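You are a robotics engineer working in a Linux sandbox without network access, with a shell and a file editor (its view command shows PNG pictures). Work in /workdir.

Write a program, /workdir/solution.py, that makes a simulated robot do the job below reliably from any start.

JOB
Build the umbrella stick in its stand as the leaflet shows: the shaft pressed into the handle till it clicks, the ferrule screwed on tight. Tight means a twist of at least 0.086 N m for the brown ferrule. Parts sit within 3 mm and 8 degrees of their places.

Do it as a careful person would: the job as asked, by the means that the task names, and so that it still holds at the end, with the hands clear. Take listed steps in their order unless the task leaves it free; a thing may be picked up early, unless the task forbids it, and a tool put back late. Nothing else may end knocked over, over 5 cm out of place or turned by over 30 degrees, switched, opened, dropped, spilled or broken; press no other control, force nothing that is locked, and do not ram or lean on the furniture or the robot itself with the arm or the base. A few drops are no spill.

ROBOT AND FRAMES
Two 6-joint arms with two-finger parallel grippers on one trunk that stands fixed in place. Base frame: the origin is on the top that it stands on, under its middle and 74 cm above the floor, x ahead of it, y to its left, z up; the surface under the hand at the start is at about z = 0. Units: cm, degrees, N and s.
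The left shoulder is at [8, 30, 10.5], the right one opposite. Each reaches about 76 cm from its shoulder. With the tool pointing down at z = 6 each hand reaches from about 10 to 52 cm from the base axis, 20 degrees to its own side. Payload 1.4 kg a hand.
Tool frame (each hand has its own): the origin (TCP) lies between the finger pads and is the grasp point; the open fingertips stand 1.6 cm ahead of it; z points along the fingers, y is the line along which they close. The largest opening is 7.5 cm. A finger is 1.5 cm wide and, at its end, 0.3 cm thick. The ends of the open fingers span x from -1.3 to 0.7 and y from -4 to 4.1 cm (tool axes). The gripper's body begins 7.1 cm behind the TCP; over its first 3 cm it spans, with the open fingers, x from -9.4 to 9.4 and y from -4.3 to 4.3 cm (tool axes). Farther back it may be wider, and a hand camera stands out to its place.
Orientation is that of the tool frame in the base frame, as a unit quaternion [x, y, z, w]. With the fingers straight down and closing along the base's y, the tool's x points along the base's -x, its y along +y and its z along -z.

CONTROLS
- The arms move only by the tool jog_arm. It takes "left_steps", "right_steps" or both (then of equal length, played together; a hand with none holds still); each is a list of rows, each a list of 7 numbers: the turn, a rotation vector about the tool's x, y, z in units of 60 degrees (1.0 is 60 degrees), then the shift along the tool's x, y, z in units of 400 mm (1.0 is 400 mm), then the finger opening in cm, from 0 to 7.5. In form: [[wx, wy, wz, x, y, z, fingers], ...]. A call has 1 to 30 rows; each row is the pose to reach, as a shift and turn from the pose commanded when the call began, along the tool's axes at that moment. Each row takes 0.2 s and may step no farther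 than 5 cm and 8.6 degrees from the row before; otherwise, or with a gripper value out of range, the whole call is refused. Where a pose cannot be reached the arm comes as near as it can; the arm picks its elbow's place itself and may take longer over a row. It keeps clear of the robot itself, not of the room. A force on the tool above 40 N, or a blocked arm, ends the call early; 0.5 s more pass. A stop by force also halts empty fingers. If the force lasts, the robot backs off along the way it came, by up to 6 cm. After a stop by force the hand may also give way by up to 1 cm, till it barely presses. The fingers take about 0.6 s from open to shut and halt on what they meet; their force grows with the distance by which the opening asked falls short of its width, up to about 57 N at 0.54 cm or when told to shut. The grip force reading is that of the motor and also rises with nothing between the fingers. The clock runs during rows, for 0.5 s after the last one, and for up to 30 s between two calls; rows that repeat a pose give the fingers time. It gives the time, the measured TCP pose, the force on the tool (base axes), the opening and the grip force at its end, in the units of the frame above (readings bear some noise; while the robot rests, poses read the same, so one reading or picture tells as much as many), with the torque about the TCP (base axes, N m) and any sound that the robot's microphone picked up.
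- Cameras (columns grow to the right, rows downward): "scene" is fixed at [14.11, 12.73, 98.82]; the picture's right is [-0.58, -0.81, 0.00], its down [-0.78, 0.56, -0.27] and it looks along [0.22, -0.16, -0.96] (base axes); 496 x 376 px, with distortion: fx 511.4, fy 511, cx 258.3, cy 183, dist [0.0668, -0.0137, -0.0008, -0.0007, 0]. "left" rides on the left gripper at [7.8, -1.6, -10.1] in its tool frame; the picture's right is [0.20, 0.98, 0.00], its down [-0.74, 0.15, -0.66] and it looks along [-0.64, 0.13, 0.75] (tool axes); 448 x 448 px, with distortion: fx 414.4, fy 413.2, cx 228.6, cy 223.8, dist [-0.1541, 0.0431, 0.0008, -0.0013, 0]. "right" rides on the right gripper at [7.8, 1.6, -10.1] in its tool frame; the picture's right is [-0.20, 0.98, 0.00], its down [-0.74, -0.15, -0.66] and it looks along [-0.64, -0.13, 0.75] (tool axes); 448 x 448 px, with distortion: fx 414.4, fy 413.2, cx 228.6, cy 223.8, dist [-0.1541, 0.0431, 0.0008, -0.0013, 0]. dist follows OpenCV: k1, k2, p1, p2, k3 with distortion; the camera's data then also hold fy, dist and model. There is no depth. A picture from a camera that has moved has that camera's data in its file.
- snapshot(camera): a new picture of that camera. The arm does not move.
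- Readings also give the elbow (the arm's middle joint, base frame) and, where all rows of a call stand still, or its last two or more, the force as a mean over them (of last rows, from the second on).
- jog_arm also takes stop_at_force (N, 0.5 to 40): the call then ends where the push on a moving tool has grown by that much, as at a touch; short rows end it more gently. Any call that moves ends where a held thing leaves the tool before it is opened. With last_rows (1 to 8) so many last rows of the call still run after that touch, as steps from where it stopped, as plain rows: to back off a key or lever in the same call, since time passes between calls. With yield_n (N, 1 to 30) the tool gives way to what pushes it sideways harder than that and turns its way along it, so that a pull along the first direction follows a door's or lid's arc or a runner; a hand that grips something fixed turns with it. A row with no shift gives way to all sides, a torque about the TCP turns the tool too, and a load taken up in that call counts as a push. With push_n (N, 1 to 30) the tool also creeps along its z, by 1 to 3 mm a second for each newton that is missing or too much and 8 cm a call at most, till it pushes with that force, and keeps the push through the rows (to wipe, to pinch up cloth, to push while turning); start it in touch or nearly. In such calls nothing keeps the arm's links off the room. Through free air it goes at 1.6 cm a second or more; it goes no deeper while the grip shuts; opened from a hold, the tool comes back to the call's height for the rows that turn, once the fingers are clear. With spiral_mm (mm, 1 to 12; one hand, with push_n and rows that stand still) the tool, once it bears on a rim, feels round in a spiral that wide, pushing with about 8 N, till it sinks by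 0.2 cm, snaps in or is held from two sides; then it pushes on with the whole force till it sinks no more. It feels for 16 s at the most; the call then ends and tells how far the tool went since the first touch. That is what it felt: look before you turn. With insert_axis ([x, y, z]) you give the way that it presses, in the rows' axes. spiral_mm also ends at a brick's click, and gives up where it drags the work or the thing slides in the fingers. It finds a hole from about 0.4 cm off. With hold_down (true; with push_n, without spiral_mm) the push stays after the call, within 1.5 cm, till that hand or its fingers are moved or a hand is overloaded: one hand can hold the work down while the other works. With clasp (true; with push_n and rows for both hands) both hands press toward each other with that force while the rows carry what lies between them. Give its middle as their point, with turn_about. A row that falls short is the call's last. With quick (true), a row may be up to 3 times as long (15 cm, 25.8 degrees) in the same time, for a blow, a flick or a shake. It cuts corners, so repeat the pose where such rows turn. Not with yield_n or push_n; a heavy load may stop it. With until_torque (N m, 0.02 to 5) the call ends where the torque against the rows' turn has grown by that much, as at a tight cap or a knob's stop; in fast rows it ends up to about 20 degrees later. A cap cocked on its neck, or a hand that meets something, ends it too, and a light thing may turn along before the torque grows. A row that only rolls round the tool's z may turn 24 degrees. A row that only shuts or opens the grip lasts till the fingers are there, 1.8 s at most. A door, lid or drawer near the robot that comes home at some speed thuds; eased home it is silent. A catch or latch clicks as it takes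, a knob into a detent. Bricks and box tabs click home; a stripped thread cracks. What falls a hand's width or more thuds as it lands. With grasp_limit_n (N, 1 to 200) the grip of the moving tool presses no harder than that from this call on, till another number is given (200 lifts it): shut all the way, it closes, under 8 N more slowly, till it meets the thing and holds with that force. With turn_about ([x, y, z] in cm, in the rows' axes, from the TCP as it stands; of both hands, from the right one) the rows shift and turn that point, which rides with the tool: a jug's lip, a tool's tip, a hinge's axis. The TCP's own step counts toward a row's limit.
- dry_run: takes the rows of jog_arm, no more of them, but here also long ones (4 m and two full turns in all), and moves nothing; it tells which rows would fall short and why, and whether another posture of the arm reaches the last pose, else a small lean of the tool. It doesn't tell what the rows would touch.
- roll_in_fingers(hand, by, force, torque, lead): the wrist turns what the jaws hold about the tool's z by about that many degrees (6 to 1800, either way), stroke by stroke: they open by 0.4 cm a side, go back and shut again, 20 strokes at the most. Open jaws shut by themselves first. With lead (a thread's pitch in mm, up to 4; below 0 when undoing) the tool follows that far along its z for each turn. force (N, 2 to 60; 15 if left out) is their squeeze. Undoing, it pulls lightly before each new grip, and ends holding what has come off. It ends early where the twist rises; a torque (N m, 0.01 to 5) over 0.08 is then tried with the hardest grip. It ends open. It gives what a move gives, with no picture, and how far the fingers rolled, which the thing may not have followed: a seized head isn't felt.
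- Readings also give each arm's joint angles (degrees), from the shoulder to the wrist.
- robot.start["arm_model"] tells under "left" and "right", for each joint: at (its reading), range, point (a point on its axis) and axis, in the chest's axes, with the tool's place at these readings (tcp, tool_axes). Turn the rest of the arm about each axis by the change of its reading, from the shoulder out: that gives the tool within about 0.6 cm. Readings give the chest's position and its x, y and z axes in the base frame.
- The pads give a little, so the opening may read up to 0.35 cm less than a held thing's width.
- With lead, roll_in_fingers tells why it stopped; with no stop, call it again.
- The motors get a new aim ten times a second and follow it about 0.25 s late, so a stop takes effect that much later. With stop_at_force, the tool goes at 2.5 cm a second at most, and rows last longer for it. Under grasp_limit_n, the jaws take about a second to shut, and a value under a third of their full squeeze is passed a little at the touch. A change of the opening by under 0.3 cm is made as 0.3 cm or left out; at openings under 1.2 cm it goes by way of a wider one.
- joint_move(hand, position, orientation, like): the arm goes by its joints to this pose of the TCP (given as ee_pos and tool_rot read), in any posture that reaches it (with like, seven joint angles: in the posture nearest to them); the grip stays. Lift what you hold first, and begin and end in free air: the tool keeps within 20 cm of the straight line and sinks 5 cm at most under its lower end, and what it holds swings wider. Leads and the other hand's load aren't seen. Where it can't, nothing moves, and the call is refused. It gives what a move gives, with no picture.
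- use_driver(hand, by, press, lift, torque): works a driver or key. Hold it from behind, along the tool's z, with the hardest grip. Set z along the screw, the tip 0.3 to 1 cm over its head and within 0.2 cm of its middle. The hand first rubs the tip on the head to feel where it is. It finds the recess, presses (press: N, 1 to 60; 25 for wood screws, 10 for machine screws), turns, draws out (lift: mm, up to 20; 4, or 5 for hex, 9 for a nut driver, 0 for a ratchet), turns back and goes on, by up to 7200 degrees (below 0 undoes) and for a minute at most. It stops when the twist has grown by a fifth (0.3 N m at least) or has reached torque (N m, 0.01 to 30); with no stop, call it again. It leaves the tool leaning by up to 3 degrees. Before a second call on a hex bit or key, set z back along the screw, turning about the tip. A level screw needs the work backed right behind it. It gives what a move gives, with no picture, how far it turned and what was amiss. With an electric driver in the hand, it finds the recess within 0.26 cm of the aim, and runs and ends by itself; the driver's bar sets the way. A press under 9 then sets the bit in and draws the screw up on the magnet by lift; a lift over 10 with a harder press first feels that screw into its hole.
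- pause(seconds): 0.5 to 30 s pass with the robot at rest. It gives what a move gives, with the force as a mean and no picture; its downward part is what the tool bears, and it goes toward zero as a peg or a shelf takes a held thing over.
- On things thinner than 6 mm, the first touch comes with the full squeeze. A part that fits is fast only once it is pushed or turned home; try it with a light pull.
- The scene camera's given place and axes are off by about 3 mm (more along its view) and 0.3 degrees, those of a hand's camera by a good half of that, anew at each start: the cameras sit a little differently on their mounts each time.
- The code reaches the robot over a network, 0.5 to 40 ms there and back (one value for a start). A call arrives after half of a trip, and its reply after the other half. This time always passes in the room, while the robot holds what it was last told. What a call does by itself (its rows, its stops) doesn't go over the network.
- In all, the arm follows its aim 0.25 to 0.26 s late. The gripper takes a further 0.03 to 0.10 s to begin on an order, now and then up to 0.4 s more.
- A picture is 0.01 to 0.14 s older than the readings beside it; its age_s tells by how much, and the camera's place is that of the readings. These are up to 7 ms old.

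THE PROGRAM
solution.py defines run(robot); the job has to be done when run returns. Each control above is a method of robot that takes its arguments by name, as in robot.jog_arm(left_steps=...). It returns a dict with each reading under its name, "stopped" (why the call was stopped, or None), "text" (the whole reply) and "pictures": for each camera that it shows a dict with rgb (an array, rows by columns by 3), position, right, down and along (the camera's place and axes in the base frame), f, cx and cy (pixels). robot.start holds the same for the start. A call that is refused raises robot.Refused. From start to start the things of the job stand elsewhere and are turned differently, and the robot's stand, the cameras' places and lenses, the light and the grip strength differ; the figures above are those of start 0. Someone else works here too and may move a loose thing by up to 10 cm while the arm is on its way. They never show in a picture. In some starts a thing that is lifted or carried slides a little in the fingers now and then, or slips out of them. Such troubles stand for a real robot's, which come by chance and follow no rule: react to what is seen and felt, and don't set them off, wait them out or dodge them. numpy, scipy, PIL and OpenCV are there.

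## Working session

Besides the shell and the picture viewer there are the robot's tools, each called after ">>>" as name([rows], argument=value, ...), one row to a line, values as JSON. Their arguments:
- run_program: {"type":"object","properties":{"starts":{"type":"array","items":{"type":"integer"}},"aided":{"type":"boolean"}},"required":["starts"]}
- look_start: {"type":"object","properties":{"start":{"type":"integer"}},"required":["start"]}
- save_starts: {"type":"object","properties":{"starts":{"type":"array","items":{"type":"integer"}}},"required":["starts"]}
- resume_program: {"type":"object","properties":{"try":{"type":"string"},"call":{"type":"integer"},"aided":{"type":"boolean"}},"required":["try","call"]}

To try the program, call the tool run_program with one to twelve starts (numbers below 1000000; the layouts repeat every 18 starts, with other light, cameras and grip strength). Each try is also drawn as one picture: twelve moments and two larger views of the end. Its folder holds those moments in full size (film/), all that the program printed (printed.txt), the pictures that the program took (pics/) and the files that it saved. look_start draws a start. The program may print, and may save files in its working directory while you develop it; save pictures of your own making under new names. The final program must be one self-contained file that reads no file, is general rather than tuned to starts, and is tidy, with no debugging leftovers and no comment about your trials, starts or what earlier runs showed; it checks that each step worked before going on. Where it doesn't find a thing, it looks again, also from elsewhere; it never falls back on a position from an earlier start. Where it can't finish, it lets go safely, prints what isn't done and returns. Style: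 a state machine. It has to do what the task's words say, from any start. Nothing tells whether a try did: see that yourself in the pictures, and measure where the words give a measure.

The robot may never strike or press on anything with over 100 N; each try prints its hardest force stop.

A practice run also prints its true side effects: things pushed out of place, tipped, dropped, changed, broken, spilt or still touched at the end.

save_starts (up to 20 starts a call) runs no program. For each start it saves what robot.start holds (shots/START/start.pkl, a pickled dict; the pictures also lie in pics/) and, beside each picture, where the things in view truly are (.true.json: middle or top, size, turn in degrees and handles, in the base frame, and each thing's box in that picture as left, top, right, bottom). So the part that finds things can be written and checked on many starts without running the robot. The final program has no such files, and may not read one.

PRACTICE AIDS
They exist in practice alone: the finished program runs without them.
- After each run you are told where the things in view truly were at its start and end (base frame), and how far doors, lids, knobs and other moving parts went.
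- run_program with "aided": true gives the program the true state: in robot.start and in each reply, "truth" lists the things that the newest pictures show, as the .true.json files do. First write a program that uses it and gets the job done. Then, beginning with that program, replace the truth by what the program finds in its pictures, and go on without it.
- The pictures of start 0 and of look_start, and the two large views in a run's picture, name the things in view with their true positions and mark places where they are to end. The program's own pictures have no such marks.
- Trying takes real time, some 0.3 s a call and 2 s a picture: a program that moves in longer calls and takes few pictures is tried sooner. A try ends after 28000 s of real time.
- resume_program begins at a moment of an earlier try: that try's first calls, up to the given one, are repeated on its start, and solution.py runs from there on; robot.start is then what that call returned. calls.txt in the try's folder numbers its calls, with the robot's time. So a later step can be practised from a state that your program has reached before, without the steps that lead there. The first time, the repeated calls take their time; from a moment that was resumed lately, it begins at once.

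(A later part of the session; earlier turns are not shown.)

```bash
cd /workdir; cat src/e_fit.py src/f_find.py
```

```text
# ------------------------------------------------------------------- fitting shapes to pictures

class Thing:
    """Something with a known shape; its place is in the base frame, or in the tool frame of its holder."""

    def __init__(self, name, place, holder=None, shape=None):
        self.name, self.shape = name, shape or SHAPES[name]
        self.place, self.holder = place, holder

    def at(self, place):
        return Thing(self.name, place, self.holder, self.shape)

    def frame(self, view):
        return view.tools[self.holder.hand] if self.holder else np.eye(4)

    def seen_at(self, view):
        return self.frame(view) @ self.place


@functools.lru_cache(6)
def gradients(view):
    """A picture's slopes to the right and downward, and how large they are from grain alone."""
    smooth = cv2.GaussianBlur((view.rgb / np.float32(128)) ** 1.4, (0, 0), 0.7)
    gain = 2.5 / (cv2.GaussianBlur(smooth.mean(2), (0, 0), 6)[..., None] + 0.04) ** 0.6
    dx, dy = cv2.Scharr(smooth, -1, 1, 0) * gain, cv2.Scharr(smooth, -1, 0, 1) * gain
    return dx, dy, max(float(np.percentile(norm(dx[::2, ::2], axis=2), 45)), 0.6)


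def ribbing(view, thing):
    """How much each pixel of a hand picture looks like the turns of a coil about a thing's axis, from 0 to 1."""
    foot, top = view.project(carry(thing.seen_at(view), [0 * UP, UP]))
    size, length = (view.width, view.height), int(np.clip(0.4 * norm(top - foot), 4, 20)) // 2 * 2 + 1
    level = cv2.getRotationMatrix2D(tuple(foot), heading(top - foot), 1.0)
    grey = np.log(cv2.GaussianBlur(view.rgb.astype(np.float32).mean(2), (0, 0), 0.7) + 30)
    slope = cv2.Sobel(cv2.warpAffine(grey, level, size, borderMode=cv2.BORDER_REPLICATE), -1, 1, 0) / 8
    rises, falls = (cv2.dilate(np.maximum(way * slope, 0), np.ones((1, length))) for way in (1, -1))
    ribs = cv2.erode(np.minimum(rises, falls), np.ones((1, length - 2))) ** 2
    ribs /= ribs + max(0.012 ** 2, 9 * np.percentile(slope ** 2, 60))
    return cv2.warpAffine(ribs, level, size, flags=cv2.WARP_INVERSE_MAP | cv2.INTER_LINEAR)


def in_sight(view, points, screens=()):
    """Which points lie in the picture and behind no hand and no other thing."""
    quads = [carry(view.tools[hand], finger_quads(round(opening, 1), 0.1 if view.arm and view.arm.hand == hand else 0.18))
             for hand, opening in view.openings.items()]
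    quads += [carry(thing.seen_at(view), thing.shape.quads) for thing in screens]
    return view.inside(view.project(points)) & ~blocked(view.eye, points, np.concatenate(quads))


def contour(view, thing, screens=(), spacing=2.5):
    """The edges that a thing should show: points, pixels, outward normals, and which are rims."""
    place = thing.seen_at(view)
    eye = carry(inverse(place), view.eye)
    points, tangents, outward, rim = thing.shape.outline(eye, spacing * norm(eye - thing.shape.middle) / view.focal[0])
    points, tangents, outward = carry(place, points), tangents @ place[:3, :3].T, outward @ place[:3, :3].T
    pixels = view.project(points)
    normals = unit(view.project(points + 0.01 * tangents) - pixels)[:, ::-1] * [1, -1]
    normals *= np.where(np.sum(normals * (view.project(points + 0.01 * outward) - pixels), 1) < 0, -1, 1)[:, None]
    seen = in_sight(view, points, screens)
    return points[seen], pixels[seen], normals[seen], rim[seen]


def edge_peaks(view, thing, pixels, normals, reach):
    """Offsets and strengths (n, k) of the edges that the picture has along each normal of a thing."""
    offsets = np.arange(-reach, reach + 0.1, 0.5)
    along = normals[:, None, None, ::-1] * [1, -1] * np.array([-1.3, 0, 1.3])[:, None]
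    spots = pixels[:, None, None] + normals[:, None, None] * offsets[:, None, None] + along
    *slopes, grain = gradients(view)
    if thing.name == "spring" and thing.holder:
        ribs = cv2.GaussianBlur(ribbing(view, thing), (0, 0), 1.0)
        slopes, grain = [cv2.Scharr(ribs, -1, *way)[..., None] for way in ((1, 0), (0, 1))], 1.0
    dx, dy = (sample(slope, spots).mean(2) for slope in slopes)
    across = norm(dx * normals[:, None, :1] + dy * normals[:, None, 1:], axis=2)
    lengthwise = norm(dy * normals[:, None, :1] - dx * normals[:, None, 1:], axis=2)
    before, here, after = across[:, :-2], across[:, 1:-1], across[:, 2:]
    finer = 0.25 * (after - before) / np.maximum(2 * here - before - after, 1e-6)
    clean = np.maximum(here - 0.8 * lengthwise[:, 1:-1] - grain, 0)
    return offsets[1:-1] + np.clip(finer, -0.3, 0.3), (here > before) * (here >= after) * clean / (clean + 4 * grain)


def fit(views, doubts, screens=(), spreads=(3.0, 2.0, 1.4, 1.0, 0.8), keep=True):
    """Moves things and cameras until the things' edges lie on those in the pictures.

    `doubts` gives, for each thing and view, how far it may shift along and turn about each axis.
    Returns for each thing and view the share of its edges that were found, and their number.
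    """
    things = [item for item in doubts if isinstance(item, Thing)]
    items = things + list(views)
    doubt = np.concatenate([np.broadcast_to(doubts.get(item, 1e-4), 6) for item in items])
    total, support = np.zeros(len(doubt)), {}
    before = [(view.pose, dict(view.tools)) for view in views]
    for spread in spreads:
        rows, offsets, strengths = [], [], []
        for (j, view), (i, thing) in itertools.product(enumerate(views, len(things)), enumerate(things)):
            others = [other for other in (*things, *screens) if other is not thing]
            points, pixels, normals, rim = contour(view, thing, others)
            support[thing, view] = 0.0, len(points)
            if len(points) < 6:
                continue
            offset, strength = edge_peaks(view, thing, pixels, normals, 2 * spread + 1.5)
            pull = np.stack([np.sum((view.project(points + 0.01 * e) - pixels) * normals, 1) / 0.01 for e in np.eye(3)], 1)
            row, axes = np.zeros((len(points), len(doubt))), thing.frame(view)[:3, :3]
            arms = points - carry(thing.seen_at(view), thing.shape.middle)
            row[:, 6 * i:6 * i + 6] = np.c_[pull @ axes, rad(np.cross(arms, pull)) @ axes]
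            if thing.holder is None or thing.holder is not view.arm:
                row[:, 6 * j:6 * j + 6] = -np.c_[pull, rad(np.cross(points - view.eye, pull))]
            rows.append(row), offsets.append(offset), strengths.append(strength)
            support[thing, view] = np.mean(np.max(strength * (abs(offset) < 1.3), 1)[rim]) if rim.any() else 0.0, len(points)
        if not rows:
            break
        rows, offsets, strengths = map(np.concatenate, (rows, offsets, strengths))
        step = np.zeros(len(doubt))
        for _ in range(5):
            weights = strengths ** 2 * np.exp(-0.5 * ((offsets - (rows @ step)[:, None]) / spread) ** 2)
            sums = weights.sum(1) + 1e-9
            weighted = rows * (sums / (sums + 0.15))[:, None]
            step = np.linalg.solve(weighted.T @ rows + np.diag(doubt ** -2.0),
                                   weighted.T @ ((weights * offsets).sum(1) / sums) - total / doubt ** 2)
        total += step
        for item, change in zip(items, step.reshape(-1, 6)):
            if isinstance(item, Thing):
                item.place = moved(item.place, change[:3], turn(change[3:]), carry(item.place, item.shape.middle))
            else:
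                item.correct(change)
    if not keep:
        for view, old in zip(views, before):
            view.pose, view.tools = old
    return support


# -------------------------------------------------------------------------------- finding things

# A shade is (log red/green, log green/blue, log brightness); a colour is a list of ranges of shades.
TABLE = np.array([0.29, 0.33, 4.62])
GREY = [((-0.08, -0.06, 4.3), (0.15, 0.19, 6.0))]
BLACK = [((-0.1, -0.1, 2.0), (0.18, 0.19, 4.5)), ((0.1, 0.05, 2.0), (0.35, 0.34, 3.7))]
PINE = [((0.1, 0.36, 4.5), (0.25, 0.62, 6.0))]
COLOURS = {"stand": [((-0.08, -0.06, 4.5), (0.12, 0.14, 6.0))], "board": PINE, "holder": PINE,
           "handle": [((-0.8, -0.8, 3.0), (-0.15, -0.18, 5.4))], "shaft": [((-0.1, -0.1, 2.0), (0.4, 0.6, 6.0))],
           "cup": [((0.12, 0.75, 3.3), (0.42, 2.5, 5.4))], "spring": GREY, "runner": BLACK, "sleeve": GREY, "notch": BLACK,
           "washer": [((-0.8, 0.15, 3.2), (-0.12, 0.7, 5.2))], "rosette": [((0.7, -0.1, 3.3), (1.6, 0.4, 5.3))],
           "table": [((0.22, 0.2, 3.6), (0.42, 0.44, 4.85))], "cap": GREY, "ferrule": [((0.45, 0.38, 3.0), (0.75, 0.85, 4.7))]}
SURE = 0.6
VIEW_DOUBT = np.repeat([0.06, 0.1], 3)
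WORK_AREA = np.array([[4.0, -38.0], [60.0, 42.0]])


@functools.lru_cache(6)
def shades(view):
    logs = np.log(cv2.GaussianBlur(view.rgb.astype(np.float32), (0, 0), 1.0 if view.arm else 0.4) + 8)
    return np.dstack([logs[..., 0] - logs[..., 1], logs[..., 1] - logs[..., 2], logs.mean(2)])


def table_tint(views):
    """A camera's colour cast, from the wood of the table."""
    grid = np.mgrid[8:48, -22:25, 0:1].reshape(3, -1).T
    wood = np.vstack([sample(shades(view), view.project(grid[in_sight(view, grid)])) for view in views])
    wood = wood[wood[:, 0] > np.percentile(wood[:, 0], 40)]
    return np.clip(np.median(wood, 0) - TABLE, [-0.12, -0.12, -0.3], [0.12, 0.12, 0.3])


@functools.lru_cache(8)
def layers(view, name):
    """A picture's shades, and as a fourth layer how well each pixel has a thing's colour, from 0 to 1."""
    image = shades(view) - view.tint.astype(np.float32)
    beyond = [np.sum((np.maximum(np.maximum(low - image, image - high), 0) / np.float32([0.06, 0.07, 0.25])) ** 2, 2)
              for low, high in np.float32(COLOURS[name])]
    return np.dstack([image, 1 / (1 + np.min(beyond, 0)) ** 2])


def looks(view, thing):
    """The layers by which a thing is known; a spring in the fingers goes by its ribs."""
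    if thing.name == "spring" and thing.holder:
        return ribbing(view, thing)[..., None] * np.float32([0.25, 0, 0, 1])
    return layers(view, thing.name)


def all_round(edges, normals):
    """The mean of some edges' strengths (..., n), lessened where one side of the outline has none."""
    sides = np.maximum(normals @ circle(1, 0, 6)[:, :2].T - 0.3, 0)
    return np.sqrt(edges.mean(-1) * np.exp(np.log((edges @ sides + 0.4) / (sides.sum(0) + 1)).mean(-1)))


def colour_chart(view, thing, reach, screens):
    """How well a thing's outline and colour fit a picture at shifts of up to `reach` pixels, and the chart's step."""
    place, step = thing.seen_at(view), np.clip(reach / 14, 0.6, 2.2)
    eye = carry(inverse(place), view.eye)
    size = thing.shape.radius * view.focal[0] / norm(eye - thing.shape.middle)
    points, pixels, normals, rim = contour(view, thing, screens, np.clip(size / 7, 1.0, 8.0))
    skin = carry(place, thing.shape.skin(eye, 30))
    skin = view.project(skin[in_sight(view, skin, screens)])
    if rim.sum() < 8 or len(skin) < 4:
        return None
    gap = 2.2 if view.arm else 1.3
    beside = carry(inverse(place) @ view.pose, 300 * view.rays(pixels + gap * normals))
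    outer = np.flatnonzero(rim & ~blocked(eye, beside, thing.shape.quads))
    outer = outer[::len(outer) // 120 + 1]
    if len(outer) < 8:
        return None
    image, line = looks(view, thing), np.arange(-int(reach / step) - 1, int(reach / step) + 2) * step
    shifts = np.stack(np.meshgrid(line, line), -1)[:, :, None]
    inner, out = (sample(image, shifts + (pixels + way * gap * normals)[outer]) for way in (-1, 1))
    contrast = np.sum(((inner - out)[..., :3] / np.float32((0.1, 0.12, 0.3))) ** 2, -1)
    edges = contrast / (contrast + 1) * (0.25 + 0.75 * inner[..., 3])
    if thing.name != "shaft":
        edges *= 1 - 0.4 * out[..., 3]
    filling = np.sqrt(sample(image, shifts + skin)[..., 3].mean(-1))
    return all_round(edges, normals[outer]) * filling * (1 - np.exp(-len(outer) / 8)), step


@functools.lru_cache(4)
def edge_layers(view):
    """How clearly an edge runs through each pixel, for each of twelve directions across it."""
    dx, dy, grain = gradients(view)
    xx, xy, yy = (np.einsum("ijk,ijk->ij", a, b) for a, b in ((dx, dx), (dx, dy), (dy, dy)))
    ways = np.float32(circle(1, 0, 24)[:12, :2])
    across, found = [np.sqrt(abs(c * c * xx + 2 * c * s * xy + s * s * yy)) for c, s in ways], []
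    for k, way in enumerate(np.round(1.2 * ways).astype(int)):
        clean = np.maximum(across[k] - 0.8 * across[k - 6] - np.float32(grain), 0)
        clean *= across[k] >= np.maximum(np.roll(across[k], way, (1, 0)), np.roll(across[k], -way, (1, 0)))
        found.append(cv2.GaussianBlur(cv2.dilate(clean / (clean + np.float32(4 * grain)), None), (0, 0), 0.7))
    return np.array(found)


def edge_chart(view, thing, reach, screens):
    """How well a thing's edges lie on a picture's at shifts of up to `reach` pixels, and the chart's step."""
    _, pixels, normals, _ = contour(view, thing, screens, 4.0)
    if len(pixels) < 10:
        return None
    edges, size = edge_layers(view), (2 * int(reach) + 3,) * 2
    ways = np.round(deg(np.arctan2(normals[:, 1], normals[:, 0])) / 15).astype(int) % 12
    patches = [cv2.getRectSubPix(edges[way], size, tuple(pixel)) for way, pixel in zip(ways, pixels)]
    chart = all_round(np.dstack(patches), normals).astype(np.float32)
    if thing.holder not in (None, view.arm):
        chart = 0.3 * chart + 0.7 * cv2.dilate(chart, None, iterations=4)
    return chart, 1.0


def locate(views, thing, reach, screens=(), charting=colour_chart):
    """Shifts a thing, by up to `reach` along each axis, to where the pictures show it best.

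    Returns its score there, from 0 to 1, and the views that had it in sight.
    """
    pitch, most = (0.04, 22) if charting is edge_chart else (0.06, 14 if min(reach) else 24)
    counts = [0 if r == 0 else int(np.clip(r / pitch, 3, most)) for r in reach]
    grid = np.stack(np.meshgrid(*[np.linspace(-1, 1, 2 * n + 1) for n in counts]), -1).reshape(-1, 3)
    scores, used = np.zeros(len(grid)), []
    for view in views:
        middle = carry(thing.seen_at(view), thing.shape.middle)
        if (middle - view.eye) @ view.pose[:3, 2] < 5:
            continue
        shifts = view.project(middle + grid * reach @ thing.frame(view)[:3, :3].T) - view.project(middle)
        chart, step = charting(view, thing, abs(shifts).max(), screens) or (None, None)
        if chart is not None:
            scores += sample(chart.astype(np.float32), shifts / step + len(chart) // 2)
            used.append(view)
    if not used:
        return 0.0, used
    best = np.argmax(scores * (1 - 0.06 * np.sum((grid * np.sign(reach)) ** 2, 1)))
    thing.place = moved(thing.place, grid[best] * reach)
    return scores[best] / len(used), used


def track(views, held, target, reach):
    """Finds a held part and its target in the pictures of the holding hand and of a watching one.

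    The part may have slid or turned in the fingers. Returns how well the edges of both were found.
    """
    locate(views, target, (reach, reach, 0.3), [held], edge_chart)
    charting, options = colour_chart if held.name == "spring" else edge_chart, []
    for weight, tilt, span in [(1, 0, 0.3), (0.92, 0, 1.0)] + [(0.84, tilt, 1.0) for tilt in (-8, 8, -16, 16, -25, 25)]:
        if tilt and (held.name == "spring" or max(option[0] for option in options) > SURE):
            break
        option = held.at(moved(held.place, rotation=spin(1, tilt), about=np.zeros(3)))
        score = locate(views, option, (span, 0.12, span), [target], charting)[0]
        if span > 0.3:
            score = locate(views, option, (0.3, 0.12, 0.3), [target], charting)[0]
        options.append((weight * score, tilt, option.place))
    _, tilt, held.place = max(options, key=lambda option: option[0])
    turning = 3.0 if tilt else 0.3 if held.name == "spring" else 1.0
    support = fit(views, {held: [0.12, 0.05, 0.12, 0.5, turning, 1.0], target: [0.15, 0.15, 0.1, 0.4, 0.4, 1.0],
                          views[1]: 2 * VIEW_DOUBT}, spreads=(2.0, 1.4, 1.0, 0.8))
    support["options"] = np.array([o[0] for o in options])  #DBG
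    return support


def is_tall(name):
    return SHAPES[name].height > 1.5 * SHAPES[name].radius


def tilt_of(thing):
    return angle_between(thing.place[:3, 2], UP)


def middle_of(thing):
    return carry(thing.place, thing.shape.middle)


def postures(name, upright=False):
    """Turns in which a thing may be met, each with how likely it is."""
    yaws = {"stand": range(0, 180, 10), "board": range(0, 180, 8),
            "handle": range(0, 90, 22)}.get(name, [0])
    turns = [(spin(2, yaw), 1.0) for yaw in yaws]
    if not upright:
        tall = is_tall(name)
        turns += [(spin(2, yaw) @ spin(1, 90 if tall else 45), 0.9) for yaw in range(0, 360, 20 if tall else 45)]
    return turns


def resting(name, view, pixel, rotation, support):
    """A thing with its middle at a pixel and its lowest point on whatever supports it there."""
    shape, level = SHAPES[name], 0.6
    rise = -((shape.points - shape.middle) @ rotation[2]).min()
    for _ in range(2):
        level = support(name, view.on_level([pixel], level + rise)[0])
    return Thing(name, pose(view.on_level([pixel], level + rise)[0] - rotation @ shape.middle, rotation))


def shadowed(view, points, balls):
    """Which points a camera cannot see for some balls."""
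    centres, radii = balls
    sights, lengths = unit(points - view.eye), norm(points - view.eye, axis=-1)
    along = sights @ (centres - view.eye).T
    return np.any((norm(centres - view.eye, axis=1) ** 2 - along ** 2 < radii ** 2) & (along < lengths[..., None]), -1)


def blobs(view, name, allowed, count):
    """Pixels in the middle of patches that have a thing's colour and size, the clearest first."""
    shape, ((x0, y0), (x1, y1)) = SHAPES[name], WORK_AREA
    grid = np.mgrid[x0:x1:0.2, y0:y1:0.2, 0:1].transpose(1, 2, 3, 0)[:, :, 0] + UP * (0.5 + shape.height / 2)
    pixels = view.project(grid)
    chart, size = sample(layers(view, name), pixels)[..., 3] * view.inside(pixels), 3 * shape.radius
    core = cv2.GaussianBlur(chart, (0, 0), size)
    around = [np.roll(core, step, (0, 1)) for step in np.round(circle(3.2 * size, 0, 8)[:, :2]).astype(int)]
    strength = core - (np.sort(around, 0)[-2] if size < 8 else 0)
    peaks = np.argwhere((strength == cv2.dilate(strength, np.ones((int(size) * 4 + 1,) * 2))) & (strength > 0.01))
    peaks = peaks[allowed(grid[tuple(peaks.T)]) & view.inside(pixels[tuple(peaks.T)])] if len(peaks) else peaks
    return [pixels[i, j] for i, j in sorted(peaks, key=lambda peak: -strength[tuple(peak)])[:count]]


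def hunt(view, name, allowed, support, upright=False, count=8):
    """The places in a picture that look most like a thing, best first, with their scores."""
    found, reach = [], 0.5 + 0.25 * SHAPES[name].radius
    for pixel in blobs(view, name, allowed, count):
        options = [(resting(name, view, pixel, rotation, support), weight) for rotation, weight in postures(name, upright)]
        options = [(weight * locate([view], thing, (reach, reach, 0))[0], thing) for thing, weight in options]
        found.append(max(options, key=lambda option: option[0]))
    return sorted(found, key=lambda option: -option[0])


def roughness(view, thing):
    """How much fine pattern a picture shows on the wall of a tube."""
    place, shape = thing.seen_at(view), thing.shape
    eye = carry(inverse(place), view.eye)
    wall = np.vstack([circle(shape.radius, z) for z in np.linspace(0.2, 0.7, 8) * shape.height])
    wall = wall[unit(wall[:, :2]) @ unit(eye[:2]) > 0.6]
    grey = np.log(view.rgb.astype(np.float32).mean(2) + 30)
    detail = cv2.GaussianBlur(grey, (0, 0), 0.7) - cv2.GaussianBlur(grey, (0, 0), 1.6)
    return np.median(abs(sample(detail, view.project(carry(place, wall)))))


def examine(views, name, point, support, screens=()):
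    """The pose in which a part that rests near a point best explains some pictures, and its score."""
    shape, options, results = SHAPES[name], [], []
    for rotation, weight in postures(name):
        if weight < 1 and max(option[0] for option in options) > SURE + 0.1:
            break
        rise = -((shape.points - shape.middle) @ rotation[2]).min()
        thing = Thing(name, pose([*point[:2], support(name, point) + rise + 0.1] - rotation @ shape.middle, rotation))
        options.append((weight * locate(views, thing, (1.4, 1.4, 0.35), screens)[0], weight, thing))
    cameras = {view: VIEW_DOUBT for view in views}
    for _, weight, thing in sorted(options, key=lambda option: -option[0])[:4]:
        tilt = 1e-3 if weight == 1 and is_tall(name) else 12
        found = fit(views, {thing: [0.3, 0.3, 0.15, tilt, tilt, 12], **cameras}, screens, keep=False)
        if tilt > 1 and tilt_of(thing) < (20 if is_tall(name) else 6):
            thing.place = moved(thing.place, rotation=swing(thing.place[:3, 2], UP), about=middle_of(thing))
        scores = [locate([view], thing.at(thing.place), (0.08, 0.08, 0.08), screens) for view in views]
        score = np.mean([score for score, used in scores if used] or 0)
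        results.append((np.sqrt(weight) * score * (0.3 + np.mean([share for share, _ in found.values()])), score, thing))
    _, score, thing = max(results, key=lambda result: result[0])
    if name in ("spring", "sleeve"):
        ribbed = np.clip(np.mean([roughness(view, thing) for view in views]) / 0.012 - 0.9, 0, 1)
        score *= 0.4 + 0.6 * (ribbed if name == "spring" else 1 - ribbed)
    return score, thing
```

```bash
cd /workdir; cat src/g_bench.py
```

```text
# ------------------------------------------------------------------------ what lies on the table

PEGS = np.array([(x, y, 0.9) for x in (-6.5, 0, 6.5) for y in (-3, 3)])
BOARDS = ("board 1", "board 2")
DISCS = ("washer", "rosette", "cap")
SEARCH_ORDER = ("handle", "rosette", "washer", "cup", "ferrule", "cap", "runner", "notch", "sleeve", "spring")
PARKING = [(22, 44, 26, -42, 30), (34, -8, 27, 40, 45)]     # x, y toward its own side, z, azimuth inward, lean


def footprint(thing):
    """The upright obstacles that cover a thing."""
    place, points = thing.place, carry(thing.place, thing.shape.points)
    top = points[:, 2].max()
    if thing.name == "stand":
        return [prism(place, (4.2, 5.0), top=0.9), prism(place, (2.34, 2.34), top=top)]
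    if thing.name == "board":
        return [prism(place, (10, 6.25), top=top)] + [prism(pose(p), radius=0.4, top=2.2) for p in carry(place, PEGS)]
    centre, size, yaw = cv2.minAreaRect(points[:, :2].astype(np.float32))
    radius = min(size) / 2 * (1.0 if place[2, 2] > 0.7 and thing.name != "handle" else 0.4)
    return [prism(pose([*centre, 0], spin(2, yaw)), np.array(size) / 2 - radius, radius, top)]


class Bench:
    """The things on the table, and the looking that keeps this knowledge fresh."""

    def __init__(self, rig):
        self.rig = rig
        self.things, self.views, self.scenes, self.tried = {}, [], [], []
        self.clutter = np.zeros((0, 3))

    def note(self, key, thing):
        self.things[key] = thing
        self.rig.obstacles[key] = footprint(thing)

    def forget(self, key):
        self.things.pop(key, None), self.rig.obstacles.pop(key, None)

    @property
    def boards(self):
        return [thing for thing in self.things.values() if thing.name == "board"]

    def support(self, name, point):
        """The height at which a thing rests at a point of the table."""
        for fixture in self.things.values():
            local = carry(inverse(fixture.place), point)[:2]
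            if fixture.name == "stand" and np.all(abs(local) < (4.2, 5.0)):
                return 0.8
            if fixture.name == "board" and np.all(abs(local) < (10, 6.25)):
                return 1.9 if name in DISCS and norm(PEGS[:, :2] - local, axis=1).min() < 1.3 else 0.9
        return 0.0

    def lies_flat(self, thing):
        """Whether a disc lies on something that leaves no room under its rim."""
        if thing.name not in DISCS or tilt_of(thing) > 20 or self.is_mounted(thing):
            return False
        return self.support(thing.name, thing.place[:3, 3]) < 1.5

    def is_mounted(self, thing):
        return bool(norm((thing.place - self.things["stand"].place)[:2, 3]) < 1.5 and tilt_of(thing) < 20)

    def screens(self, name, point):
        """The known things that may hide part of something at a point."""
        return [thing for key, thing in self.things.items()
                if key != name and thing.name != "board" and norm((thing.place[:3, 3] - point)[:2]) < 9]

    def open_table(self, points, margin=0.0):
        """Which points lie in front of the leaflet and beside the robot."""
        free = prism_distance(points * [1, 1, 0], self.rig.obstacles["robot"]).min(1) > margin
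        if self.rig.wall is not None:
            local = carry(inverse(self.rig.wall[0]), points * [1, 1, 0])
            free &= (local[:, 2] > margin) | (abs(local[:, 0]) > self.rig.wall[1] - 2)
        return free

    # -- looking

    def park(self, arm, place=PARKING[0]):
        x, y, z, azimuth, lean = place
        side = arm.chain.side
        self.rig.travel(arm, arm.chain.motors(pose([x, -side * y, z], leaning(side * azimuth, lean))))

    def hidden(self, view, points):
        return np.any([shadowed(view, points, balls) for balls in view.balls], 0)

    def scene(self):
        view = self.rig.snapshot()
        view.balls = [self.covering(arm) for arm in self.rig.arms]
        return view

    def covering(self, arm):
        centres, radii = arm.balls(arm.q)
        return np.vstack([centres[0], arm.chain.base + np.outer([-8, -3, 3], UP)]), np.r_[radii + 0.5, 4.5, 5, 6]

    def overview(self):
        """Scene pictures that together show the whole table; what was seen before no longer counts."""
        for arm in self.rig.arms:
            self.park(arm)
        self.views, self.scenes, self.tried = [], [self.scene()], []
        grid = np.mgrid[10:50:2, -26:35:2, 0:1].reshape(3, -1).T
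        for arm, balls in zip(self.rig.arms, self.scenes[0].balls):
            if shadowed(self.scenes[0], grid, balls).mean() > 0.05:
                self.park(arm, PARKING[1])
                self.scenes.append(self.scene())
                self.park(arm)

    def vantage(self, arm, point, bearing, lean, distance, partner=None, screens=(), margin=2.0):
        """Motor angles that give a camera a free sight of a point, near a wished bearing, lean and distance."""
        options = np.mgrid[-90:91:15, 0:61:12, 0:10:3, -18:10:9].reshape(4, -1).T
        costs = np.sum(((options - (0, lean, 0, -9)) / (25, 20, 4, 14)) ** 2, 1)
        quads = [carry(thing.place, thing.shape.quads) for thing in screens]
        for (swerve, tilt, extra, dip), cost in zip(options[np.argsort(costs)], np.sort(costs)[:700]):
            camera = pose(rotation=leaning(bearing + swerve, tilt)) @ arm.mount
            eye = point - (distance + extra) * camera[:3, :3] @ spin(0, -dip)[:, 2]
            goal = arm.chain.motors(pose(eye - camera[:3, 3], leaning(bearing + swerve, tilt)), 3.0)
            if (goal is not None and self.rig.clearance(arm, goal, 4.0, partner=partner) > margin
                    and not (quads and blocked(eye, point[None], np.concatenate(quads))[0])):
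                return cost, goal
        return np.inf, None

    def sightings(self, point, count=3):
        """The stored hand pictures that show a point best, from different sides."""
        ring = point + circle(1.5, 0, 6)
        views = [view for view in self.views if norm(view.eye - point) < 38 and view.eye[2] > 0.4 * norm(view.eye - point)
                 and in_sight(view, ring).all()]
        chosen = []
        for view in sorted(views, key=lambda view: norm(view.eye - point)):
            if all(angle_between(view.eye - point, other.eye - point) > 18 for other in chosen):
                chosen.append(view)
        return chosen[:count]

    def look(self, point, distance=22.0, lean=5):
        """Takes one more hand picture of a point, from a new side."""
        taken = [heading(point - view.eye) for view in self.sightings(point, 9)]
        taken += [bearing for spot, bearing in self.tried if norm(spot - point) < 3]
        options = []
        for arm in self.rig.arms:
            radial = heading(point - arm.chain.base)
            for bearing in radial + np.array([0, -50, 50]):
                if all(abs(wrap(bearing - other)) > 30 for other in taken):
                    cost, goal = self.vantage(arm, point, bearing, lean, distance, self.parked(self.rig.other(arm)))
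                    options.append((cost + 2 * self.is_parked(arm) + abs(bearing - radial) / 50, goal, arm, bearing))
        _, goal, arm, bearing = min(options, key=lambda option: option[0], default=[None] * 4)
        if goal is not None:
            self.tried.append((point, bearing))
            self.park(self.rig.other(arm))
            self.rig.travel(arm, goal)
            self.views.append(self.rig.snapshot(arm))
        return goal is not None

    def parked(self, arm):
        x, y, z, azimuth, lean = PARKING[0]
        return arm.chain.motors(pose([x, -arm.chain.side * y, z], leaning(arm.chain.side * azimuth, lean)))

    def is_parked(self, arm):
        return abs(arm.q - self.parked(arm)).max() < 4

    # -- finding

    def find_fixture(self, name):
        """Finds the stand or a peg board in the scene pictures, away from those that are known."""
        known = [thing.place[:2, 3] for thing in self.things.values() if thing.name in ("stand", "board")]

        def allowed(points):
            return np.all([points[:, 0] < 50, abs(points[:, 1]) < 32, *(norm(points[:, :2] - p, axis=1) > 9 for p in known)], 0)

        options = [(score, thing, view) for view in self.scenes for score, thing in hunt(view, name, allowed, lambda *_: 0.0, True, 3)]
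        score, thing, view = max(options, key=lambda option: option[0], default=(0, None, None))
        self.rig.log("fixture", name, round(score, 2), thing and thing.place[:3, 3])  #DBG
        if score < 0.15:
            raise Trouble(f"the {name} is not to be seen")
        fit([view], {thing: [1, 1, 1e-3, 1e-3, 1e-3, 5]})
        return thing

    def find_fixtures(self):
        self.rig.tints["scene"] = table_tint(self.scenes)
        for view in self.scenes:
            view.tint = self.rig.tints["scene"]
        self.things.clear()
        for key in ("stand", *BOARDS):
            self.note(key, self.find_fixture(key.split()[0]))

    def follow_boards(self):
        """Notes where a board that was moved lies now, and moves along what it carries."""
        for key in BOARDS:
            before = self.things[key]
            if max(locate([view], before.at(before.place), (0.5, 0.5, 0))[0] for view in self.scenes) > 0.25:
                continue
            del self.things[key]
            try:
                now = self.find_fixture("board").place
            finally:
                self.things[key] = before
            turned = spin(2, wrap(heading(now[:3, 0]) - heading(before.place[:3, 0]), 180))
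            change = moved(before.place, now[:3, 3] - before.place[:3, 3], turned) @ inverse(before.place)
            for name, thing in list(self.things.items()):
                if np.all(abs(carry(inverse(before.place), thing.place[:3, 3])[:2]) < (10, 6.25)):
                    self.note(name, thing.at(change @ thing.place))

    def calibrate(self):
        """Learns where the hands and cameras truly are. The shaft may stand anywhere on a board meanwhile."""
        rig, fixtures = self.rig, list(self.things.values())
        rig.obstacles["shaft"] = [prism(board.place, (6.5, 3), 1.0, 18.6) for board in self.boards]
        for arm in rig.arms:
            self.park(rig.other(arm))
            self.views += calibration_tour(rig, arm)
            for fixture in fixtures:
                point = middle_of(fixture)
                goal = self.vantage(arm, point, heading(point - arm.chain.base), 5, 25)[1]
                if goal is not None:
                    rig.travel(arm, goal)
                    self.views.append(rig.snapshot(arm))
        spots = adjust_arms(rig.arms, self.views, match_views(self.views))
        for arm in rig.arms:
            own = [view for view in self.views if view.arm is arm]
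            rig.tints[arm.hand] = table_tint(own) * [1, 1, 0]
            for view in own:
                view.tint = rig.tints[arm.hand]
        change = level_arms(rig.arms, self.views, fixtures)
        rig.log("calibrated", len(self.views), len(spots), [arm.chain.offset for arm in rig.arms], turn_of(change[:3, :3]), [f.place[:2, 3] for f in fixtures])  #DBG
        rig.wall = find_leaflet(carry(change, spots), rig.random)
        for key, fixture in list(self.things.items()):
            self.note(key, fixture)
        view, given = self.scenes[0], self.scenes[0].pose
        fit([view], {view: [0.5, 0.5, 0.5, 0.4, 0.4, 1.5], **{Thing(f.name, f.place): 1e-3 for f in fixtures}},
            spreads=(6, 4, 3, 2, 1.4, 1))
        rig.scene_error = view.pose @ inverse(given) @ rig.scene_error
        for other in self.scenes:
            other.pose = view.pose

    def find_holder(self):
        """Finds the peg in which the shaft stands; returns whether there is one."""
        options = []
        for point in np.vstack([carry(board.place, PEGS) for board in self.boards]):
            holder, shaft = Thing("holder", pose(point)), Thing("shaft", pose(point))
            views = [view for view in self.views + self.scenes if norm(view.eye - point) < 48 or not view.arm]
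            options.append((locate(views, holder, (0.3, 0.3, 0.1))[0] * locate(views, shaft, (0.3, 0.3, 0), [holder])[0], point))
        self.rig.log("holder", np.sqrt(sorted(o[0] for o in options)[::-1][:4]))  #DBG
        for _, point in sorted(options, key=lambda option: -option[0])[:4]:
            holder, shaft = Thing("holder", pose(point)), Thing("shaft", pose(point))
            while len(self.sightings(point + 3 * UP)) < 2 and self.look(point + 3 * UP, 24):
                pass
            views = self.sightings(point + 3 * UP)
            score = locate(views, holder, (0.4, 0.4, 0.2))[0] * locate(views, shaft, (0.4, 0.4, 0), [holder])[0]
            self.rig.log("holder", point, len(views), np.sqrt(score).round(2), holder.place[:3, 3] - point, shaft.place[:3, 3] - point)  #DBG
            if score > 0.2 ** 2:
                self.note("holder", Thing("holder", pose(point)))
                self.note("shaft", shaft)
                return True
        return False

    def hints(self, name, pictures):
        """Places where pictures hint at a part, the likeliest first."""
        claimed = [p for key, thing in self.things.items() if key != name and thing.name != "board"
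                   for p in footprint(thing)[-1:]]
        found = []
        for view in pictures:
            def allowed(points):
                free = self.open_table(points) & (prism_distance(points * [1, 1, 0], claimed).min(1) > 0.2)
                return free & (in_sight(view, points) if view.arm else ~self.hidden(view, points))

            found += hunt(view, name, allowed, self.support, count=3 if view.arm else 7)
        distinct = []
        for score, thing in sorted(found, key=lambda option: -option[0]):
            if score > 0.12 and all(norm(middle_of(thing) - point) > 2 for _, point in distinct):
                distinct.append((score, middle_of(thing)))
        return distinct

    def verify(self, name, point, eager):
        """How well a part at a point explains the hand pictures; if eager, takes those that are missing."""
        for _ in range(3):
            if len(self.sightings(point)) >= 2 or not eager or not self.look(point):
                break
        views = self.sightings(point)
        if not views:
            return 0.0, None
        score, thing = examine(views, name, point, self.support, self.screens(name, point))
        self.rig.log("  verify", name, point, len(views), round(score, 2), middle_of(thing), thing.place[:3, 2])  #DBG
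        return score, thing

    def find(self, name, pictures):
        """Looks for a part wherever some pictures hint at it, and notes it if it is there."""
        hints, best, where = self.hints(name, pictures)[:7], 0.0, None
        self.rig.log("hints", name, [(round(float(s), 2), p[:2].round(0)) for s, p in hints])  #DBG
        for likelihood, point in hints:
            if likelihood < 0.9 * best * hints[0][0]:
                break
            score, thing = self.verify(name, point, best < SURE)
            if score > best:
                best, where = score, thing
        if where is not None and len(self.sightings(middle_of(where))) < 2:
            best, where = self.verify(name, middle_of(where), True)
        if best > 0.35:
            self.note(name, where)
        return best > 0.35

    def sweep(self, name):
        """Looks for a part with the hands' cameras, patch by patch of the table."""
        for y, xs in zip((0, 16, 30, -16, -30), itertools.cycle([(16, 32, 48), (48, 32, 16)])):
            for x in xs:
                if self.look(np.array([x, y, 1.0]), 30) and self.find(name, self.views[-1:]):
                    return True
        return False

    def find_clutter(self):
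        """Notes whatever else the scene pictures show on the table as low obstacles."""
        (x0, y0), (x1, y1) = WORK_AREA
        grid = np.mgrid[x0:x1:1.5, y0:y1:1.5, 1:2].reshape(3, -1).T
        known = [p for thing in self.things.values() for p in footprint(thing)]
        grid = grid[self.open_table(grid, 1.0) & (prism_distance(grid * [1, 1, 0], known).min(1) > 1.5)]
        taken = np.zeros(len(grid), bool)
        for view in self.scenes:
            pixels, mask = view.project(grid), np.ones((view.height, view.width), np.uint8)
            for thing in self.things.values():
                cv2.fillConvexPoly(mask, cv2.convexHull(view.project(carry(thing.place, thing.shape.points)).astype(np.int32)), 0)
            wood = sample(cv2.blur(layers(view, "table")[..., 3], (3, 3)), pixels)
            taken |= (wood < 0.35) & (sample(cv2.erode(mask, np.ones((7, 7))), pixels) > 0) & view.inside(pixels) & ~self.hidden(view, grid)
        self.clutter = grid[taken & (prism_distance(grid * [1, 1, 0], self.rig.obstacles["robot"]).min(1) > 3)]

    def mind_clutter(self, point):
        near = self.clutter[norm(self.clutter - point, axis=1) < 16]
        self.rig.obstacles["clutter"] = [prism(pose(cell), radius=1.3, top=2.8) for cell in near]
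```

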